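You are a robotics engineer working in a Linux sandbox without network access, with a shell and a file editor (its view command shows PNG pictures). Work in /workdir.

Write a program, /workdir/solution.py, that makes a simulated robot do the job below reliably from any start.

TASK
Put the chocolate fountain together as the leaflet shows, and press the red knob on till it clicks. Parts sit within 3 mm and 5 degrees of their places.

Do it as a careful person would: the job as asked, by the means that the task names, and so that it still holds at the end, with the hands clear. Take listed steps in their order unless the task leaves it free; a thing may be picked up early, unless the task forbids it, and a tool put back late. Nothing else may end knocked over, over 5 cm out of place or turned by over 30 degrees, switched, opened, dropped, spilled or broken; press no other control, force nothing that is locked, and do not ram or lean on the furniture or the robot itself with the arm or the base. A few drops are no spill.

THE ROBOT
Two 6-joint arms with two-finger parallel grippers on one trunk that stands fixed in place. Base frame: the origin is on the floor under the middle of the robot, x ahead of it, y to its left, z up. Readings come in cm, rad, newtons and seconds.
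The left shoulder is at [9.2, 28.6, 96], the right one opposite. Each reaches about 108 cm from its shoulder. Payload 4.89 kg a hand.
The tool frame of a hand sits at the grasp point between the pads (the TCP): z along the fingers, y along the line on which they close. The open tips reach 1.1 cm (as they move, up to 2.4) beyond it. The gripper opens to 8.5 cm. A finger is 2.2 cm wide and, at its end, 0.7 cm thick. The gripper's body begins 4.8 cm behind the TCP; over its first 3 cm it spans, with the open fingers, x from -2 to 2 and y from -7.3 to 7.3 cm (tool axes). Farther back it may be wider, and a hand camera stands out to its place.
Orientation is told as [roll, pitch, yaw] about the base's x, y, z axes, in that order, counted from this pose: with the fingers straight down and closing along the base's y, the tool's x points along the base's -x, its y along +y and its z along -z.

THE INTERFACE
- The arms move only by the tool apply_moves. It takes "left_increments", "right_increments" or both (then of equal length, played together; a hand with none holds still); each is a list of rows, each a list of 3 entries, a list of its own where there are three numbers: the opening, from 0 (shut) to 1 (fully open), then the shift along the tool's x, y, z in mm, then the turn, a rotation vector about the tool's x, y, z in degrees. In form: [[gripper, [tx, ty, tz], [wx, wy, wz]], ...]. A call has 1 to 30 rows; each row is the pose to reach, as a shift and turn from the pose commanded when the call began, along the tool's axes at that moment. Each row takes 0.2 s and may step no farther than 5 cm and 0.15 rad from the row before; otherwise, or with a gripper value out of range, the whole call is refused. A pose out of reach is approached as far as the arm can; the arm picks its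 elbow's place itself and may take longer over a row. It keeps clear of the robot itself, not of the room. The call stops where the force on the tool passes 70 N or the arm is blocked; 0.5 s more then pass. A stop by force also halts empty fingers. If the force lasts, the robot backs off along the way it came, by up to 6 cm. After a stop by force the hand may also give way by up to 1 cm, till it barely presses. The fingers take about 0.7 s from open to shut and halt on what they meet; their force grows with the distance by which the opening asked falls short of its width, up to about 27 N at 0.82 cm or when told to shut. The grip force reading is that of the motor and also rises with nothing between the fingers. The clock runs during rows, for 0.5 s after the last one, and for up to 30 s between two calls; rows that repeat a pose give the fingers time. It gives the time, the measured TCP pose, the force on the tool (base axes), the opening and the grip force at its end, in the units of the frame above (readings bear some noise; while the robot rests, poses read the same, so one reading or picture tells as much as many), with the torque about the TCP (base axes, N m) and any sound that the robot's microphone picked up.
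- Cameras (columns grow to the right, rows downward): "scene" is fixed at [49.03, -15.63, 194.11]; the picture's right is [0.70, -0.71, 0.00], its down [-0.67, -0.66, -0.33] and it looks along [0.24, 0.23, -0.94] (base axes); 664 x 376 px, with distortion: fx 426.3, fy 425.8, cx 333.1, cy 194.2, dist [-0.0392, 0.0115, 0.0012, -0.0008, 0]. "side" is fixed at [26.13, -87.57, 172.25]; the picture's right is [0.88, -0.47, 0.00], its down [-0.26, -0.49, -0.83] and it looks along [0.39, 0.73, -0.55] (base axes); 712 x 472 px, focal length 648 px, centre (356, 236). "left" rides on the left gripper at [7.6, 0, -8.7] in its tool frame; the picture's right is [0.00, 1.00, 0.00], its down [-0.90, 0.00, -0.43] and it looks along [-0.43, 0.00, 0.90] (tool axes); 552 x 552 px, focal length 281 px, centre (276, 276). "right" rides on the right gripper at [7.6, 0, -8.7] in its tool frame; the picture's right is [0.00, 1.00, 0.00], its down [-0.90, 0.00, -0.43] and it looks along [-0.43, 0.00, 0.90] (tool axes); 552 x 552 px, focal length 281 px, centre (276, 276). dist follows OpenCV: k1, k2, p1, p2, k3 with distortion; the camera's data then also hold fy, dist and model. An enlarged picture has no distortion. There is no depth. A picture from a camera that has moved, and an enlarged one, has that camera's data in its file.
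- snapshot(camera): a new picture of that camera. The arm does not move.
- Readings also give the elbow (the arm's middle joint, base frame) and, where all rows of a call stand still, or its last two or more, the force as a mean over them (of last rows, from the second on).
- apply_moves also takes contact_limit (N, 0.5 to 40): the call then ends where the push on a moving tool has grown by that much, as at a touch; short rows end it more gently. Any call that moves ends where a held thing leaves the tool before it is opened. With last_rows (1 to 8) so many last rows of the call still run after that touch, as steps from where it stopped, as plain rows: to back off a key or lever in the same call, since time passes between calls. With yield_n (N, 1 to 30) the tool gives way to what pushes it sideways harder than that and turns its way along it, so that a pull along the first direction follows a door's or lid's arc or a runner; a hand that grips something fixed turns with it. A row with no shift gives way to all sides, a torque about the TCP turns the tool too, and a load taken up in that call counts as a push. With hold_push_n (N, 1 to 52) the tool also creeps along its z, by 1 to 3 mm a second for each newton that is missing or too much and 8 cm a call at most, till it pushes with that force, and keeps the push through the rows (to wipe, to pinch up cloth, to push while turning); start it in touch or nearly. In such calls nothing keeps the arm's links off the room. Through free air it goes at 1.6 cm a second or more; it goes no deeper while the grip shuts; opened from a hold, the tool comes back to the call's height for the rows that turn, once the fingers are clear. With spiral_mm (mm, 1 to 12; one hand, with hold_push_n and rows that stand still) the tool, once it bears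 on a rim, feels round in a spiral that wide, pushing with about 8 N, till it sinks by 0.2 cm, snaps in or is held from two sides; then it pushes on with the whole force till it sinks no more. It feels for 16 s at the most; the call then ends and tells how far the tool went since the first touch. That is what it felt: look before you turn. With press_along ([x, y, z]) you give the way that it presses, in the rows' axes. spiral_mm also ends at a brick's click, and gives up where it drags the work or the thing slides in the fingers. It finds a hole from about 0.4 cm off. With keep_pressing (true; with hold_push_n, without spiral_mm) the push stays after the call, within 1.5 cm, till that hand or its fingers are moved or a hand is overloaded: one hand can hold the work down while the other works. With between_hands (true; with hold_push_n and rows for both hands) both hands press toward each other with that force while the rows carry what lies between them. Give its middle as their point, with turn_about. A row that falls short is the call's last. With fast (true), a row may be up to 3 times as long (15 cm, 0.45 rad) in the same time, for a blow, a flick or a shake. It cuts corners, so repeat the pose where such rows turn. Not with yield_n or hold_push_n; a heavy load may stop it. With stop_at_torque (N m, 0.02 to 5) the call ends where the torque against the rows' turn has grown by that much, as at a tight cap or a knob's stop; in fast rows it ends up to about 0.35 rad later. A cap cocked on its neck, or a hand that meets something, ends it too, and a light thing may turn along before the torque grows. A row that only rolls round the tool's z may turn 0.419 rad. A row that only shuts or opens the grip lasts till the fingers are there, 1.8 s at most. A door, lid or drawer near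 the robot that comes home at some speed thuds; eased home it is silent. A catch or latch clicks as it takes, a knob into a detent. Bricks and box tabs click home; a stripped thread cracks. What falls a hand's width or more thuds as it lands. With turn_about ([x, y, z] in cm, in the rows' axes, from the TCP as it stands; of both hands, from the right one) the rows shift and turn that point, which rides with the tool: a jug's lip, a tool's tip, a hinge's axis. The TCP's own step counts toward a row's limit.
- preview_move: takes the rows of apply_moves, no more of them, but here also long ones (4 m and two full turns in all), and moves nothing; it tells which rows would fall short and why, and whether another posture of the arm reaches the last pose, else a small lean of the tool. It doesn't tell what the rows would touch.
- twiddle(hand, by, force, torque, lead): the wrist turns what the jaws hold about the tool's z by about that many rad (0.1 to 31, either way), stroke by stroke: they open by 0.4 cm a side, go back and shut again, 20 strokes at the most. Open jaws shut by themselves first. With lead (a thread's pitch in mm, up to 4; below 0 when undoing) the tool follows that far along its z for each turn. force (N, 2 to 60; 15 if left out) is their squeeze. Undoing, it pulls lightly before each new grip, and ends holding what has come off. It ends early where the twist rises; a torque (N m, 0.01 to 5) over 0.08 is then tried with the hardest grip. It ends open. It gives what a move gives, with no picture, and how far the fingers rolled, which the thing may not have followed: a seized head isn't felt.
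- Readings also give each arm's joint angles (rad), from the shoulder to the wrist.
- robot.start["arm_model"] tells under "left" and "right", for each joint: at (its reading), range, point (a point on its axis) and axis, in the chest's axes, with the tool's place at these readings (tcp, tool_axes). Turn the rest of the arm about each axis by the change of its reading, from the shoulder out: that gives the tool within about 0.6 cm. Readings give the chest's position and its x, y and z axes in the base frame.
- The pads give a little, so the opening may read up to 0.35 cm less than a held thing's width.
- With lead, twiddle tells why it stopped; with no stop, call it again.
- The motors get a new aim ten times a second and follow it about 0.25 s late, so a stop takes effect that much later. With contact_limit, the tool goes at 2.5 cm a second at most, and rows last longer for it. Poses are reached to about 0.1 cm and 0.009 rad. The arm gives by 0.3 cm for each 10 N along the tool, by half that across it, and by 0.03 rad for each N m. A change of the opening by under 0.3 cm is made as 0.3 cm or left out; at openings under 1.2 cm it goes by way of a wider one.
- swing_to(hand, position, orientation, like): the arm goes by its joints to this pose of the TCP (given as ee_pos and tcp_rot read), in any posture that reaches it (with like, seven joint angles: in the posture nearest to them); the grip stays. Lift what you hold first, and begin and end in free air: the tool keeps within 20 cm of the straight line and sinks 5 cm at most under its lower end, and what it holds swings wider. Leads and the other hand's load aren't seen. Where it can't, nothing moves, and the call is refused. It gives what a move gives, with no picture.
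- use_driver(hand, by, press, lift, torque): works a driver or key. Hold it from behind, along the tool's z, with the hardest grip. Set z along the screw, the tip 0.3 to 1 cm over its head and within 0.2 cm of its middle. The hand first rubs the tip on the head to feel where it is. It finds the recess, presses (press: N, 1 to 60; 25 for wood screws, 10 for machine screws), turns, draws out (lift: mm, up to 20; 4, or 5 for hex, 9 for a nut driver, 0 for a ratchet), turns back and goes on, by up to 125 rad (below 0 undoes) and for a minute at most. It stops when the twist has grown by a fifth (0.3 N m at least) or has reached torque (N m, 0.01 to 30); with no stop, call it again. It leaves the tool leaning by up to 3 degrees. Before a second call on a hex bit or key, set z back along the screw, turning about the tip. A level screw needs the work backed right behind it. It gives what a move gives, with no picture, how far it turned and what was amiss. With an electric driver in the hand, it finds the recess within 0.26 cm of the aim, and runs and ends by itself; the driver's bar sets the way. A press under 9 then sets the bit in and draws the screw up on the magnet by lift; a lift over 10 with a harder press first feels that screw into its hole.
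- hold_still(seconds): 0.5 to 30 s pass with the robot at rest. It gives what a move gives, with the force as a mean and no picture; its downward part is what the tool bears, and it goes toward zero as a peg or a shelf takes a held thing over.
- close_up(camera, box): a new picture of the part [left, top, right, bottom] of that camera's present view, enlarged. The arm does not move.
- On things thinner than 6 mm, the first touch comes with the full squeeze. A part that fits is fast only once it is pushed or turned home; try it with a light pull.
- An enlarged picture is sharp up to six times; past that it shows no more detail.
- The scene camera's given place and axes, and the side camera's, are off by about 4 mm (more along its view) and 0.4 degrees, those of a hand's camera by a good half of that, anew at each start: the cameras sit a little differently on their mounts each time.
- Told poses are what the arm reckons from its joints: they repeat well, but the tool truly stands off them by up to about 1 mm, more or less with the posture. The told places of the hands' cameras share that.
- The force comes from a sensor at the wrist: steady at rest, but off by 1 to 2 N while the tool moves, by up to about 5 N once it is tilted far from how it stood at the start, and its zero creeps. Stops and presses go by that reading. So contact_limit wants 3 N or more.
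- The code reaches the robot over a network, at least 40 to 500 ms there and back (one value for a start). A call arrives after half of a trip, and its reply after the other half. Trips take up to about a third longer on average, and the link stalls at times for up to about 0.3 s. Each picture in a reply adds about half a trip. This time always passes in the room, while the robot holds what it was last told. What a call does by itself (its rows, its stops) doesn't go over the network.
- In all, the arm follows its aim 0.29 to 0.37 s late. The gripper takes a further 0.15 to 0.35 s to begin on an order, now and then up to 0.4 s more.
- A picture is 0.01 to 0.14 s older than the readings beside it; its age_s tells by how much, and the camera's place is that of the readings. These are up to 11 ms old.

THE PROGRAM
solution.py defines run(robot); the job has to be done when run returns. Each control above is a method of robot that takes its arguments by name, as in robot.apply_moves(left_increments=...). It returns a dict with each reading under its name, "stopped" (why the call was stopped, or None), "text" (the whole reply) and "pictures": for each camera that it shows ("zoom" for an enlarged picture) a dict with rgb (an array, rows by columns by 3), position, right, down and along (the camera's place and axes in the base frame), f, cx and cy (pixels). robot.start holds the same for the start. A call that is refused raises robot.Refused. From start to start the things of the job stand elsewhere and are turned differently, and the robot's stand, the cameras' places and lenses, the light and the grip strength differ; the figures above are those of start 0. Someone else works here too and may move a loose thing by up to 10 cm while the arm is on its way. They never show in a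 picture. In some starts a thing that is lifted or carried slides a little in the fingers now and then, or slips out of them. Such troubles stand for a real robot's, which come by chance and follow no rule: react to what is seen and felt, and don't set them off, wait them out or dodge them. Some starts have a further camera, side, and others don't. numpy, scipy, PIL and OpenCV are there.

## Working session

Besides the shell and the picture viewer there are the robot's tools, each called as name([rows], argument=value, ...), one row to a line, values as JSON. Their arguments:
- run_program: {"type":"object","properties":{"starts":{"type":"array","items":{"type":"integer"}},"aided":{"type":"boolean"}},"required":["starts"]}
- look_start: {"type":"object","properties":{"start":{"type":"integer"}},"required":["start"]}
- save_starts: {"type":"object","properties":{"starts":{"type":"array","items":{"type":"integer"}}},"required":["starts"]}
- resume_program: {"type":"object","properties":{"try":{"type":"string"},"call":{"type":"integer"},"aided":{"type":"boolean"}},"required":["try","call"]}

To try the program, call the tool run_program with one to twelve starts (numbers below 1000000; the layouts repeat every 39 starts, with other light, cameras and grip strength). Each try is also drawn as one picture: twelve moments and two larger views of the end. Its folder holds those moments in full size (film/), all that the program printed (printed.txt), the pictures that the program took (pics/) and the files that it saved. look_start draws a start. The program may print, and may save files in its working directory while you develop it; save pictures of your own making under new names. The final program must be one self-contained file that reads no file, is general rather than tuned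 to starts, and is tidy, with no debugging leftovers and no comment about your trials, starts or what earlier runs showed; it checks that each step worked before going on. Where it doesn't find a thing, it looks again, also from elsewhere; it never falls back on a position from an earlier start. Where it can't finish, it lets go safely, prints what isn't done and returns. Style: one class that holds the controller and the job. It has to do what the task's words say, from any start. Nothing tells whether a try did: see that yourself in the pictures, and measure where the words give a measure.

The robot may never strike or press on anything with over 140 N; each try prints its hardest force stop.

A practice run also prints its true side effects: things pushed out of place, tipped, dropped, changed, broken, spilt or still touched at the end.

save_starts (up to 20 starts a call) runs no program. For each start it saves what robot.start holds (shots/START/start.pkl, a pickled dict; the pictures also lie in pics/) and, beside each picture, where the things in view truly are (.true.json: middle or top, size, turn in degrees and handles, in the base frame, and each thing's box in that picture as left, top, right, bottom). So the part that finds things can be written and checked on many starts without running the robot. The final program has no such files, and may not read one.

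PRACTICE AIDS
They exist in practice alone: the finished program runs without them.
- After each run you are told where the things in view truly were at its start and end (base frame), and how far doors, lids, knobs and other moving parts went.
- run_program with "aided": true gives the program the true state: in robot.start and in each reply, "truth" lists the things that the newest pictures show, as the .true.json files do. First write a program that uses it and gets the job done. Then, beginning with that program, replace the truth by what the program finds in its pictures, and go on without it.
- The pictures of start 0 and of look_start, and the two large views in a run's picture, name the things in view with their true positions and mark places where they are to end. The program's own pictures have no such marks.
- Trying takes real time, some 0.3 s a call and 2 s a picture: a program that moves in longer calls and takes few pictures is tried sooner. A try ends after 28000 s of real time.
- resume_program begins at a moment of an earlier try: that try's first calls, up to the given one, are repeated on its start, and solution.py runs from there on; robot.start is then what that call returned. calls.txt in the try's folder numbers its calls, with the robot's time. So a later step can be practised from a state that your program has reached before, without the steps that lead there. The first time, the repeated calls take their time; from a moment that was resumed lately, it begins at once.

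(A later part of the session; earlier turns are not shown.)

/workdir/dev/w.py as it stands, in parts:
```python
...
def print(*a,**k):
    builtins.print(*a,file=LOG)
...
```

run_program(starts=[29,30,31,32,33,34,35,36,37,38])

```text
start 29: the program ran to its end; ended at 758 s after 287 calls; force stops 0; side effects: none; picture: runs/024_start29/film.png
truly, at the start (base frame, cm): fountain base middle [75.0, -5.5, 95.7], turned 5.0 degrees; chocolate basin middle [81.0, 20.0, 92.8], turned -90.0 degrees; white auger middle [87.0, 6.5, 99.2], turned -90.0 degrees; fountain tower middle [66.0, 12.6, 97.9], turned -33.0 degrees; large tier middle [83.5, -36.0, 92.9], turned -90.0 degrees; medium tier middle [68.4, -21.6, 92.9], turned -86.0 degrees; small tier middle [85.5, -23.0, 92.9], turned -90.0 degrees; crown cup middle [69.5, -40.6, 92.6], turned 127.0 degrees; red auger knob middle [65.6, 27.4, 92.4], turned -105.0 degrees; pastry board middle [77.5, -7.0, 91.7], turned -90.0 degrees
truly, at the end (base frame, cm): fountain base middle [75.0, -5.5, 95.7], turned 5.0 degrees; chocolate basin middle [75.0, -5.2, 98.0], turned 137.0 degrees; white auger middle [75.0, -5.2, 105.4], turned -61.0 degrees; fountain tower middle [75.0, -5.2, 103.5], turned -43.0 degrees; large tier middle [75.0, -5.2, 101.3], turned -84.0 degrees; medium tier middle [75.0, -5.1, 104.3], turned -148.0 degrees; small tier middle [75.0, -5.2, 107.1], turned -75.0 degrees; crown cup middle [75.0, -5.2, 110.4], turned 142.0 degrees; red auger knob middle [75.0, -5.2, 113.3], turned -136.0 degrees
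truly, parts that move: kitchen scale tare button slides from 0 (shut) to 2 (open) mm: -0 at the start, -0 to -0 on the way, -0 at the end; top baking drawer slides from 0 (shut) to 380 (open) mm: 0 at the start, 0 to 0 on the way, 0 at the end; hob power key slides from 0 (shut) to 2 (open) mm: -0 at the start, -0 to -0 on the way, -0 at the end; hob plus key slides from 0 (shut) to 2 (open) mm: -0 at the start, -0 to -0 on the way, -0 at the end; second baking drawer slides from 0 (shut) to 380 (open) mm: 0 at the start, 0 to 0 on the way, 0 at the end; dial turns from 0 (shut) to 355 (open) degrees: 0 at the start, 0 to 0 on the way, 0 at the end
Setback with the basin: the basin slipped out of the fingers
Setback with the basin: the basin slipped out of the fingers
Setback with the basin: the basin isn't where it was
Setback with the medium tier: the medium tier slipped out of the fingers
The fountain is assembled and its knob has clicked.

start 30: the program ran to its end; ended at 535 s after 210 calls; force stops 0; side effects: none; picture: runs/024_start30/film.png
truly, at the start (base frame, cm): fountain base middle [56.5, -6.2, 95.7], turned -111.0 degrees; chocolate basin middle [62.3, 25.1, 92.8], turned 0.0 degrees; white auger middle [72.0, 6.5, 99.2], turned -90.0 degrees; fountain tower middle [53.4, 7.9, 97.9], turned -110.0 degrees; large tier middle [68.5, -36.0, 92.9], turned -90.0 degrees; medium tier middle [55.0, -22.0, 92.9], turned -90.0 degrees; small tier middle [70.5, -23.0, 92.9], turned -90.0 degrees; crown cup middle [53.8, -44.5, 92.6], turned -131.0 degrees; red auger knob middle [50.3, 23.7, 92.4], turned 86.0 degrees; pastry board middle [62.5, -7.0, 91.7], turned -90.0 degrees
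truly, at the end (base frame, cm): fountain base middle [56.5, -6.2, 95.7], turned -111.0 degrees; chocolate basin middle [56.8, -6.3, 98.0], turned -63.0 degrees; white auger middle [56.8, -6.3, 105.4], turned -90.0 degrees; fountain tower middle [56.8, -6.4, 103.5], turned -80.0 degrees; large tier middle [56.8, -6.4, 101.3], turned -73.0 degrees; medium tier middle [56.8, -6.4, 104.3], turned -90.0 degrees; small tier middle [56.8, -6.4, 107.1], turned -15.0 degrees; crown cup middle [56.8, -6.4, 110.4], turned -131.0 degrees; red auger knob middle [56.8, -6.3, 113.3], turned 49.0 degrees
truly, parts that move: kitchen scale tare button slides from 0 (shut) to 2 (open) mm: -0 at the start, -0 to -0 on the way, -0 at the end; top baking drawer slides from 0 (shut) to 380 (open) mm: 0 at the start, 0 to 0 on the way, 0 at the end; hob power key slides from 0 (shut) to 2 (open) mm: -0 at the start, -0 to -0 on the way, -0 at the end; hob plus key slides from 0 (shut) to 2 (open) mm: -0 at the start, -0 to -0 on the way, -0 at the end; hob minus key slides from 0 (shut) to 2 (open) mm: -0 at the start, -0 to -0 on the way, -0 at the end; dial turns from 0 (shut) to 355 (open) degrees: 0 at the start, 0 to 0 on the way, 0 at the end; second baking drawer slides from 0 (shut) to 380 (open) mm: 0 at the start, 0 to 0 on the way, 0 at the end
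The fountain is assembled and its knob has clicked.

start 31: the program ran to its end; ended at 553 s after 209 calls; force stops 0; side effects: none; picture: runs/024_start31/film.png
truly, at the start (base frame, cm): fountain base middle [65.2, 3.0, 95.7], turned -90.0 degrees; chocolate basin middle [71.0, 30.0, 92.8], turned -90.0 degrees; white auger middle [77.0, 16.5, 99.2], turned -90.0 degrees; fountain tower middle [77.2, 9.6, 97.9], turned -20.0 degrees; large tier middle [68.0, -27.1, 92.9], turned 2.0 degrees; medium tier middle [56.9, -12.0, 92.9], turned 161.0 degrees; small tier middle [77.8, -8.6, 92.9], turned -178.0 degrees; crown cup middle [50.6, -29.1, 92.0], turned 67.0 degrees; red auger knob middle [59.6, 27.6, 92.4], turned -156.0 degrees; pastry board middle [67.5, 3.0, 91.7], turned -90.0 degrees; kitchen scale tare button middle [86.4, 11.5, 91.9], slid to -0.0 (shut 0.0, open 0.2)
truly, at the end (base frame, cm): fountain base middle [65.2, 3.0, 95.7], turned -90.0 degrees; chocolate basin middle [65.5, 3.1, 98.0], turned -45.0 degrees; white auger middle [65.5, 3.0, 105.4], turned -105.0 degrees; fountain tower middle [65.5, 3.1, 103.5], turned 85.0 degrees; large tier middle [65.5, 3.1, 101.3], turned -44.0 degrees; medium tier middle [65.5, 3.1, 104.3], turned 101.0 degrees; small tier middle [65.5, 3.1, 107.1], turned -163.0 degrees; crown cup middle [65.5, 3.1, 110.4], turned -10.0 degrees; red auger knob middle [65.5, 3.0, 113.3], turned -95.0 degrees
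truly, parts that move: kitchen scale tare button slides from 0 (shut) to 2 (open) mm: -0 at the start, -0 to -0 on the way, -0 at the end; top baking drawer slides from 0 (shut) to 380 (open) mm: 0 at the start, 0 to 0 on the way, 0 at the end; hob power key slides from 0 (shut) to 2 (open) mm: -0 at the start, -0 to -0 on the way, -0 at the end; hob plus key slides from 0 (shut) to 2 (open) mm: -0 at the start, -0 to -0 on the way, -0 at the end; dial turns from 0 (shut) to 355 (open) degrees: 0 at the start, 0 to 0 on the way, 0 at the end; second baking drawer slides from 0 (shut) to 380 (open) mm: 0 at the start, 0 to 0 on the way, 0 at the end
The fountain is assembled and its knob has clicked.

start 32: the program ran to its end; ended at 500 s after 217 calls; force stops 0; side effects: none; picture: runs/024_start32/film.png
truly, at the start (base frame, cm): fountain base middle [77.0, 3.3, 95.7], turned -75.0 degrees; chocolate basin middle [71.8, 30.9, 92.8], turned 91.0 degrees; white auger middle [82.0, 16.5, 99.2], turned -90.0 degrees; fountain tower middle [74.0, 16.2, 97.9], turned 2.0 degrees; large tier middle [78.5, -33.9, 92.9], turned -1.0 degrees; medium tier middle [65.0, -12.0, 92.9], turned -90.0 degrees; small tier middle [80.5, -13.0, 92.9], turned -90.0 degrees; crown cup middle [58.4, -23.1, 92.6], turned 108.0 degrees; red auger knob middle [60.6, 32.9, 92.4], turned -6.0 degrees
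truly, at the end (base frame, cm): fountain base middle [77.0, 3.3, 95.7], turned -75.0 degrees; chocolate basin middle [77.3, 3.4, 98.0], turned 61.0 degrees; white auger middle [77.3, 3.4, 105.4], turned -89.0 degrees; fountain tower middle [77.3, 3.4, 103.5], turned 47.0 degrees; large tier middle [77.3, 3.4, 101.3], turned -30.0 degrees; medium tier middle [77.3, 3.4, 104.3], turned -135.0 degrees; small tier middle [77.3, 3.4, 107.1], turned -75.0 degrees; crown cup middle [77.3, 3.4, 110.4], turned 138.0 degrees; red auger knob middle [77.3, 3.4, 113.3], turned 85.0 degrees
truly, parts that move: kitchen scale tare button slides from 0 (shut) to 2 (open) mm: -0 at the start, -0 to -0 on the way, -0 at the end; top baking drawer slides from 0 (shut) to 380 (open) mm: 0 at the start, 0 to 0 on the way, 0 at the end; hob power key slides from 0 (shut) to 2 (open) mm: -0 at the start, -0 to -0 on the way, -0 at the end; hob plus key slides from 0 (shut) to 2 (open) mm: -0 at the start, -0 to -0 on the way, -0 at the end; second baking drawer slides from 0 (shut) to 380 (open) mm: 0 at the start, 0 to 0 on the way, 0 at the end; dial turns from 0 (shut) to 355 (open) degrees: 0 at the start, 0 to 0 on the way, 0 at the end
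The fountain is assembled and its knob has clicked.

start 33: the program ran to its end; ended at 521 s after 210 calls; force stops 0; side effects: none; picture: runs/024_start33/film.png
truly, at the start (base frame, cm): fountain base middle [66.6, 5.1, 95.7], turned 84.0 degrees; chocolate basin middle [76.0, 30.0, 92.8], turned -90.0 degrees; white auger middle [82.0, 16.5, 99.2], turned -90.0 degrees; fountain tower middle [79.6, 5.7, 97.9], turned 115.0 degrees; large tier middle [78.5, -26.0, 92.9], turned -90.0 degrees; medium tier middle [65.0, -12.0, 92.9], turned -90.0 degrees; small tier middle [79.6, -10.7, 92.9], turned 149.0 degrees; crown cup middle [62.8, -30.3, 92.6], turned 137.0 degrees; red auger knob middle [61.2, 37.0, 92.4], turned -123.0 degrees; pastry board middle [72.5, 3.0, 91.7], turned -90.0 degrees
truly, at the end (base frame, cm): fountain base middle [66.6, 5.1, 95.7], turned 84.0 degrees; chocolate basin middle [66.3, 5.1, 98.0], turned -10.0 degrees; white auger middle [66.3, 5.1, 105.4], turned -62.0 degrees; fountain tower middle [66.4, 5.1, 103.5], turned -169.0 degrees; large tier middle [66.4, 5.1, 101.3], turned -60.0 degrees; medium tier middle [66.4, 5.1, 104.3], turned -135.0 degrees; small tier middle [66.4, 5.1, 107.1], turned 163.0 degrees; crown cup middle [66.4, 5.1, 110.4], turned 32.0 degrees; red auger knob middle [66.3, 5.1, 113.3], turned -123.0 degrees
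truly, parts that move: kitchen scale tare button slides from 0 (shut) to 2 (open) mm: -0 at the start, -0 to -0 on the way, -0 at the end; top baking drawer slides from 0 (shut) to 380 (open) mm: 0 at the start, 0 to 0 on the way, 0 at the end; hob power key slides from 0 (shut) to 2 (open) mm: -0 at the start, -0 to -0 on the way, -0 at the end; hob plus key slides from 0 (shut) to 2 (open) mm: -0 at the start, -0 to -0 on the way, -0 at the end; dial turns from 0 (shut) to 355 (open) degrees: 0 at the start, 0 to 0 on the way, 0 at the end; second baking drawer slides from 0 (shut) to 380 (open) mm: 0 at the start, 0 to 0 on the way, 0 at the end
The fountain is assembled and its knob has clicked.

start 34: the program ran to its end; ended at 514 s after 216 calls; force stops 0; side effects: none; picture: runs/024_start34/film.png
truly, at the start (base frame, cm): fountain base middle [71.7, 3.9, 95.7], turned -5.0 degrees; chocolate basin middle [80.4, 28.5, 92.8], turned 95.0 degrees; white auger middle [87.0, 11.5, 99.2], turned -90.0 degrees; fountain tower middle [88.2, -1.8, 97.9], turned -27.0 degrees; large tier middle [83.5, -31.0, 92.9], turned -90.0 degrees; medium tier middle [70.0, -17.0, 92.9], turned -90.0 degrees; small tier middle [87.6, -17.5, 92.9], turned 53.0 degrees; crown cup middle [69.0, -35.5, 92.6], turned 47.0 degrees; red auger knob middle [64.7, 23.3, 92.4], turned -122.0 degrees
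truly, at the end (base frame, cm): fountain base middle [71.7, 3.9, 95.7], turned -5.0 degrees; chocolate basin middle [71.7, 4.2, 98.0], turned -174.0 degrees; white auger middle [71.7, 4.2, 105.4], turned -45.0 degrees; fountain tower middle [71.7, 4.1, 103.5], turned -12.0 degrees; large tier middle [71.7, 4.1, 101.3], turned -60.0 degrees; medium tier middle [71.7, 4.1, 104.3], turned -135.0 degrees; small tier middle [71.6, 4.1, 107.1], turned 83.0 degrees; crown cup middle [71.7, 4.1, 110.4], turned 92.0 degrees; red auger knob middle [71.7, 4.2, 113.3], turned -166.0 degrees
truly, parts that move: kitchen scale tare button slides from 0 (shut) to 2 (open) mm: -0 at the start, -0 to -0 on the way, -0 at the end; top baking drawer slides from 0 (shut) to 380 (open) mm: 0 at the start, 0 to 0 on the way, 0 at the end; hob power key slides from 0 (shut) to 2 (open) mm: -0 at the start, -0 to -0 on the way, -0 at the end; hob plus key slides from 0 (shut) to 2 (open) mm: -0 at the start, -0 to -0 on the way, -0 at the end; hob minus key slides from 0 (shut) to 2 (open) mm: -0 at the start, -0 to -0 on the way, -0 at the end; dial turns from 0 (shut) to 355 (open) degrees: 0 at the start, 0 to 0 on the way, 0 at the end
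The fountain is assembled and its knob has clicked.

start 35: the program ran to its end; ended at 542 s after 210 calls; force stops 0; side effects: none; picture: runs/024_start35/film.png
truly, at the start (base frame, cm): fountain base middle [61.4, 3.5, 95.7], turned -73.0 degrees; chocolate basin middle [76.0, 30.0, 92.8], turned -90.0 degrees; white auger middle [82.0, 16.5, 99.2], turned -90.0 degrees; fountain tower middle [61.3, 17.7, 97.9], turned 55.0 degrees; large tier middle [78.5, -26.0, 92.9], turned -90.0 degrees; medium tier middle [65.0, -12.0, 92.9], turned -90.0 degrees; small tier middle [84.1, 6.2, 92.9], turned 101.0 degrees; crown cup middle [57.3, -26.4, 92.6], turned -127.0 degrees; red auger knob middle [58.8, 36.5, 92.4], turned -153.0 degrees; pastry board middle [72.5, 3.0, 91.7], turned -90.0 degrees
truly, at the end (base frame, cm): fountain base middle [61.4, 3.5, 95.7], turned -73.0 degrees; chocolate basin middle [61.7, 3.5, 98.0], turned -150.0 degrees; white auger middle [61.7, 3.6, 105.4], turned -60.0 degrees; fountain tower middle [61.7, 3.6, 103.5], turned 130.0 degrees; large tier middle [61.7, 3.6, 101.3], turned -60.0 degrees; medium tier middle [61.7, 3.6, 104.3], turned -135.0 degrees; small tier middle [61.7, 3.5, 107.1], turned 41.0 degrees; crown cup middle [61.6, 3.6, 110.4], turned 143.0 degrees; red auger knob middle [61.7, 3.6, 113.3], turned -92.0 degrees
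truly, parts that move: kitchen scale tare button slides from 0 (shut) to 2 (open) mm: -0 at the start, -0 to -0 on the way, -0 at the end; top baking drawer slides from 0 (shut) to 380 (open) mm: 0 at the start, 0 to 0 on the way, 0 at the end; hob power key slides from 0 (shut) to 2 (open) mm: -0 at the start, -0 to -0 on the way, -0 at the end; hob plus key slides from 0 (shut) to 2 (open) mm: -0 at the start, -0 to -0 on the way, -0 at the end; dial turns from 0 (shut) to 355 (open) degrees: 0 at the start, 0 to 0 on the way, 0 at the end; second baking drawer slides from 0 (shut) to 380 (open) mm: 0 at the start, 0 to 0 on the way, 0 at the end
The fountain is assembled and its knob has clicked.

start 36: the program ran to its end; ended at 528 s after 203 calls; force stops 0; side effects: none; picture: runs/024_start36/film.png
truly, at the start (base frame, cm): fountain base middle [79.8, -2.2, 95.7], turned -1.0 degrees; chocolate basin middle [76.0, 25.0, 92.8], turned -90.0 degrees; white auger middle [82.0, 11.5, 99.2], turned -90.0 degrees; fountain tower middle [61.2, 0.0, 97.9], turned -129.0 degrees; large tier middle [78.5, -31.0, 92.9], turned -90.0 degrees; medium tier middle [61.9, -13.3, 92.9], turned 144.0 degrees; small tier middle [78.6, -16.7, 92.9], turned -173.0 degrees; crown cup middle [66.0, -36.6, 92.6], turned 57.0 degrees; red auger knob middle [64.5, 32.7, 92.4], turned 160.0 degrees; pastry board middle [72.5, -2.0, 91.7], turned -90.0 degrees
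truly, at the end (base frame, cm): fountain base middle [79.8, -2.2, 95.7], turned -1.0 degrees; chocolate basin middle [79.8, -1.9, 98.0], turned -33.0 degrees; white auger middle [79.8, -1.9, 105.4], turned -70.0 degrees; fountain tower middle [79.8, -1.9, 103.5], turned -99.0 degrees; large tier middle [79.8, -1.8, 101.3], turned -132.0 degrees; medium tier middle [79.7, -1.8, 104.3], turned 86.0 degrees; small tier middle [79.7, -1.9, 107.1], turned -175.0 degrees; crown cup middle [79.8, -1.8, 110.4], turned -2.0 degrees; red auger knob middle [79.8, -1.9, 113.3], turned 131.0 degrees
truly, parts that move: kitchen scale tare button slides from 0 (shut) to 2 (open) mm: -0 at the start, -0 to -0 on the way, -0 at the end; top baking drawer slides from 0 (shut) to 380 (open) mm: 0 at the start, 0 to 0 on the way, 0 at the end; hob power key slides from 0 (shut) to 2 (open) mm: -0 at the start, -0 to -0 on the way, -0 at the end; hob plus key slides from 0 (shut) to 2 (open) mm: -0 at the start, -0 to -0 on the way, -0 at the end; dial turns from 0 (shut) to 355 (open) degrees: 0 at the start, 0 to 0 on the way, 0 at the end; second baking drawer slides from 0 (shut) to 380 (open) mm: 0 at the start, 0 to 0 on the way, 0 at the end
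The fountain is assembled and its knob has clicked.

start 37: the program ran to its end; ended at 520 s after 220 calls; force stops 0; side effects: none; picture: runs/024_start37/film.png
truly, at the start (base frame, cm): fountain base middle [68.8, 2.9, 95.7], turned 93.0 degrees; chocolate basin middle [76.0, 30.0, 92.8], turned -90.0 degrees; white auger middle [82.0, 16.5, 99.2], turned -90.0 degrees; fountain tower middle [60.4, 18.2, 97.9], turned 153.0 degrees; large tier middle [79.5, -25.9, 92.9], turned 163.0 degrees; medium tier middle [65.0, -12.0, 92.9], turned -90.0 degrees; small tier middle [83.3, -10.4, 92.9], turned 11.0 degrees; crown cup middle [62.9, -32.5, 92.6], turned 52.0 degrees; red auger knob middle [59.4, 25.9, 92.4], turned 103.0 degrees; pastry board middle [72.5, 3.0, 91.7], turned -90.0 degrees
truly, at the end (base frame, cm): fountain base middle [68.8, 2.9, 95.7], turned 93.0 degrees; chocolate basin middle [68.6, 2.9, 98.0], turned -60.0 degrees; white auger middle [68.5, 2.9, 105.4], turned -73.0 degrees; fountain tower middle [68.6, 3.0, 103.5], turned -86.0 degrees; large tier middle [68.6, 3.0, 101.3], turned -167.0 degrees; medium tier middle [68.6, 3.0, 104.3], turned -135.0 degrees; small tier middle [68.6, 3.0, 107.1], turned 26.0 degrees; crown cup middle [68.6, 2.9, 110.4], turned -38.0 degrees; red auger knob middle [68.5, 2.9, 113.3], turned 102.0 degrees
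truly, parts that move: kitchen scale tare button slides from 0 (shut) to 2 (open) mm: -0 at the start, -0 to -0 on the way, -0 at the end; top baking drawer slides from 0 (shut) to 380 (open) mm: 0 at the start, 0 to 0 on the way, 0 at the end; hob power key slides from 0 (shut) to 2 (open) mm: -0 at the start, -0 to -0 on the way, -0 at the end; hob plus key slides from 0 (shut) to 2 (open) mm: -0 at the start, -0 to -0 on the way, -0 at the end; second baking drawer slides from 0 (shut) to 380 (open) mm: 0 at the start, 0 to 0 on the way, 0 at the end; dial turns from 0 (shut) to 355 (open) degrees: 0 at the start, 0 to 0 on the way, 0 at the end
The fountain is assembled and its knob has clicked.

start 38: the program ran to its end; ended at 600 s after 222 calls; force stops 0; side effects: none; picture: runs/024_start38/film.png
truly, at the start (base frame, cm): fountain base middle [82.9, 9.9, 95.7], turned -100.0 degrees; chocolate basin middle [80.9, 35.2, 92.8], turned -90.0 degrees; white auger middle [86.8, 21.7, 99.2], turned -90.0 degrees; fountain tower middle [65.2, 22.4, 97.9], turned -11.0 degrees; large tier middle [82.4, -26.6, 92.9], turned 5.0 degrees; medium tier middle [66.0, -4.7, 92.9], turned -36.0 degrees; small tier middle [85.2, -7.8, 92.9], turned -90.0 degrees; crown cup middle [60.5, -21.2, 92.1], turned 172.0 degrees; red auger knob middle [65.7, 41.0, 92.4], turned -34.0 degrees; pastry board middle [77.3, 8.2, 91.7], turned -90.0 degrees
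truly, at the end (base frame, cm): fountain base middle [82.9, 9.9, 95.7], turned -100.0 degrees; chocolate basin middle [83.2, 9.9, 98.0], turned -90.0 degrees; white auger middle [83.2, 9.9, 105.4], turned -61.0 degrees; fountain tower middle [83.2, 9.8, 103.5], turned 49.0 degrees; large tier middle [83.2, 9.8, 101.3], turned 36.0 degrees; medium tier middle [83.2, 9.8, 104.3], turned -22.0 degrees; small tier middle [83.2, 9.8, 107.1], turned -90.0 degrees; crown cup middle [83.3, 9.9, 110.4], turned 52.0 degrees; red auger knob middle [83.2, 9.9, 113.3], turned -109.0 degrees
truly, parts that move: kitchen scale tare button slides from 0 (shut) to 2 (open) mm: -0 at the start, -0 to -0 on the way, -0 at the end; top baking drawer slides from 0 (shut) to 380 (open) mm: 0 at the start, 0 to 0 on the way, 0 at the end; hob power key slides from 0 (shut) to 2 (open) mm: -0 at the start, -0 to -0 on the way, -0 at the end; hob plus key slides from 0 (shut) to 2 (open) mm: -0 at the start, -0 to -0 on the way, -0 at the end; dial turns from 0 (shut) to 355 (open) degrees: 0 at the start, 0 to 0 on the way, 0 at the end; second baking drawer slides from 0 (shut) to 380 (open) mm: 0 at the start, 0 to 0 on the way, 0 at the end
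The fountain is assembled and its knob has clicked.
```

```bash
cd /workdir && ls -la solution.py && ls runs | tail -14 && ls runs/024_start29 && cat runs/024_start29/printed.txt && for s in 30 31 32 33 34 35 36 37 38; do echo "--- $s"; cat runs/024_start$s/printed.txt; done
```

```text
-rw-r--r-- 1 agent agent 94354 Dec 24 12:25 solution.py
023_start25
023_start26
023_start27
023_start28
024_start29
024_start30
024_start31
024_start32
024_start33
024_start34
024_start35
024_start36
024_start37
024_start38
calls.txt
film
film.png
pics
printed.txt
solution.py
Setback with the basin: the basin slipped out of the fingers
Setback with the basin: the basin slipped out of the fingers
Setback with the basin: the basin isn't where it was
Setback with the medium tier: the medium tier slipped out of the fingers
The fountain is assembled and its knob has clicked.
--- 30
The fountain is assembled and its knob has clicked.
--- 31
The fountain is assembled and its knob has clicked.
--- 32
The fountain is assembled and its knob has clicked.
--- 33
The fountain is assembled and its knob has clicked.
--- 34
The fountain is assembled and its knob has clicked.
--- 35
The fountain is assembled and its knob has clicked.
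--- 36
The fountain is assembled and its knob has clicked.
--- 37
The fountain is assembled and its knob has clicked.
--- 38
The fountain is assembled and its knob has clicked.
```

View /workdir/runs/024_start29/film.png

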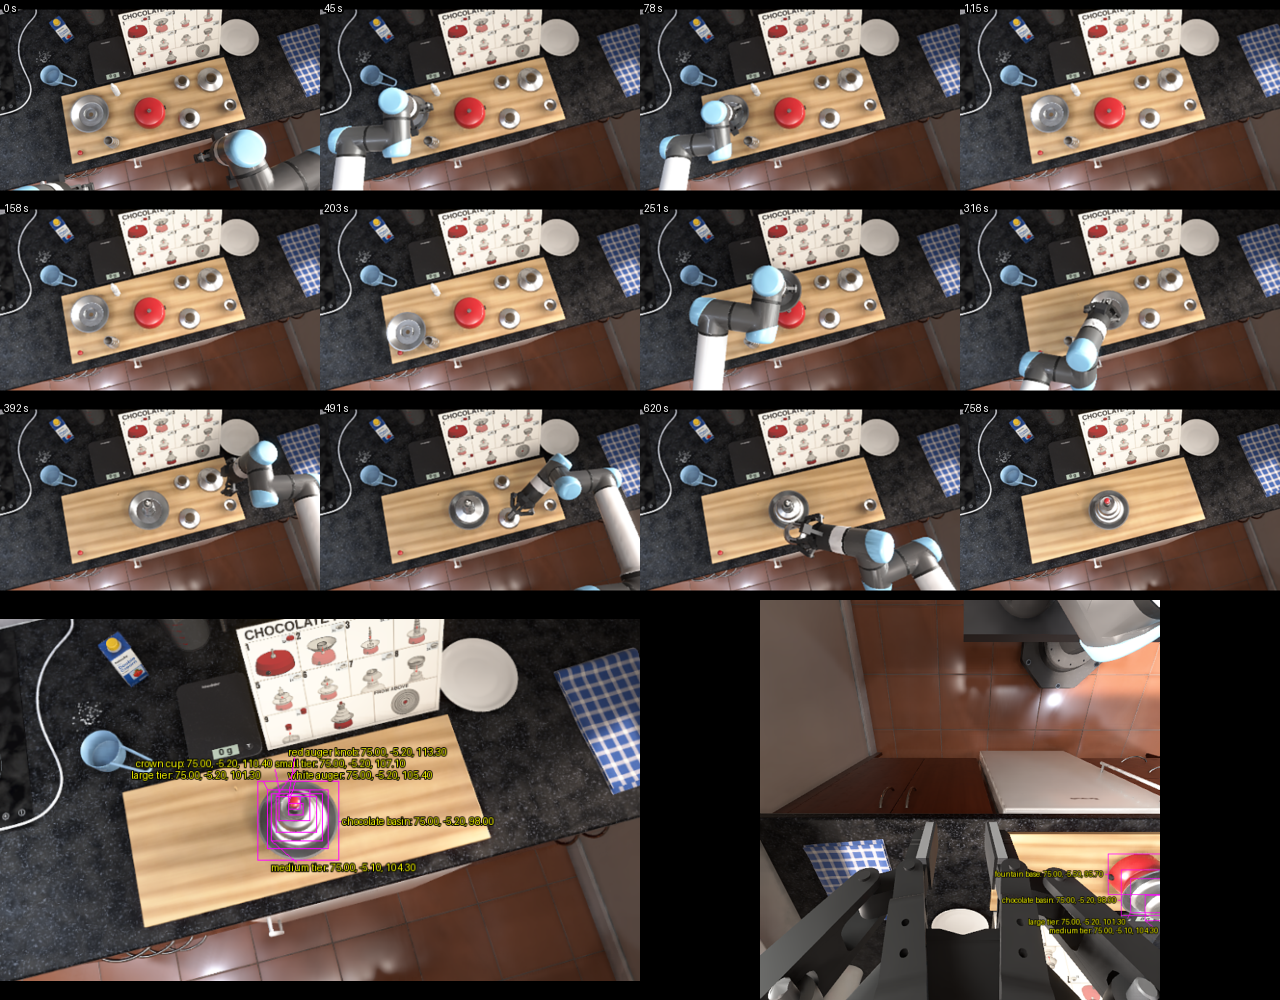

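```bash
cd /workdir && for s in 29 30 31 32 33 34 35 36 37 38; do cmp solution.py runs/024_start$s/solution.py && echo same $s; done; python3 -c "import ast;ast.parse(open('solution.py').read());print('ok')"; grep -nE "truth|open\(|pickle|imwrite|\.save\(" solution.py | head
```

```text
same 29
same 30
same 31
same 32
same 33
same 34
same 35
same 36
same 37
same 38
ok
```

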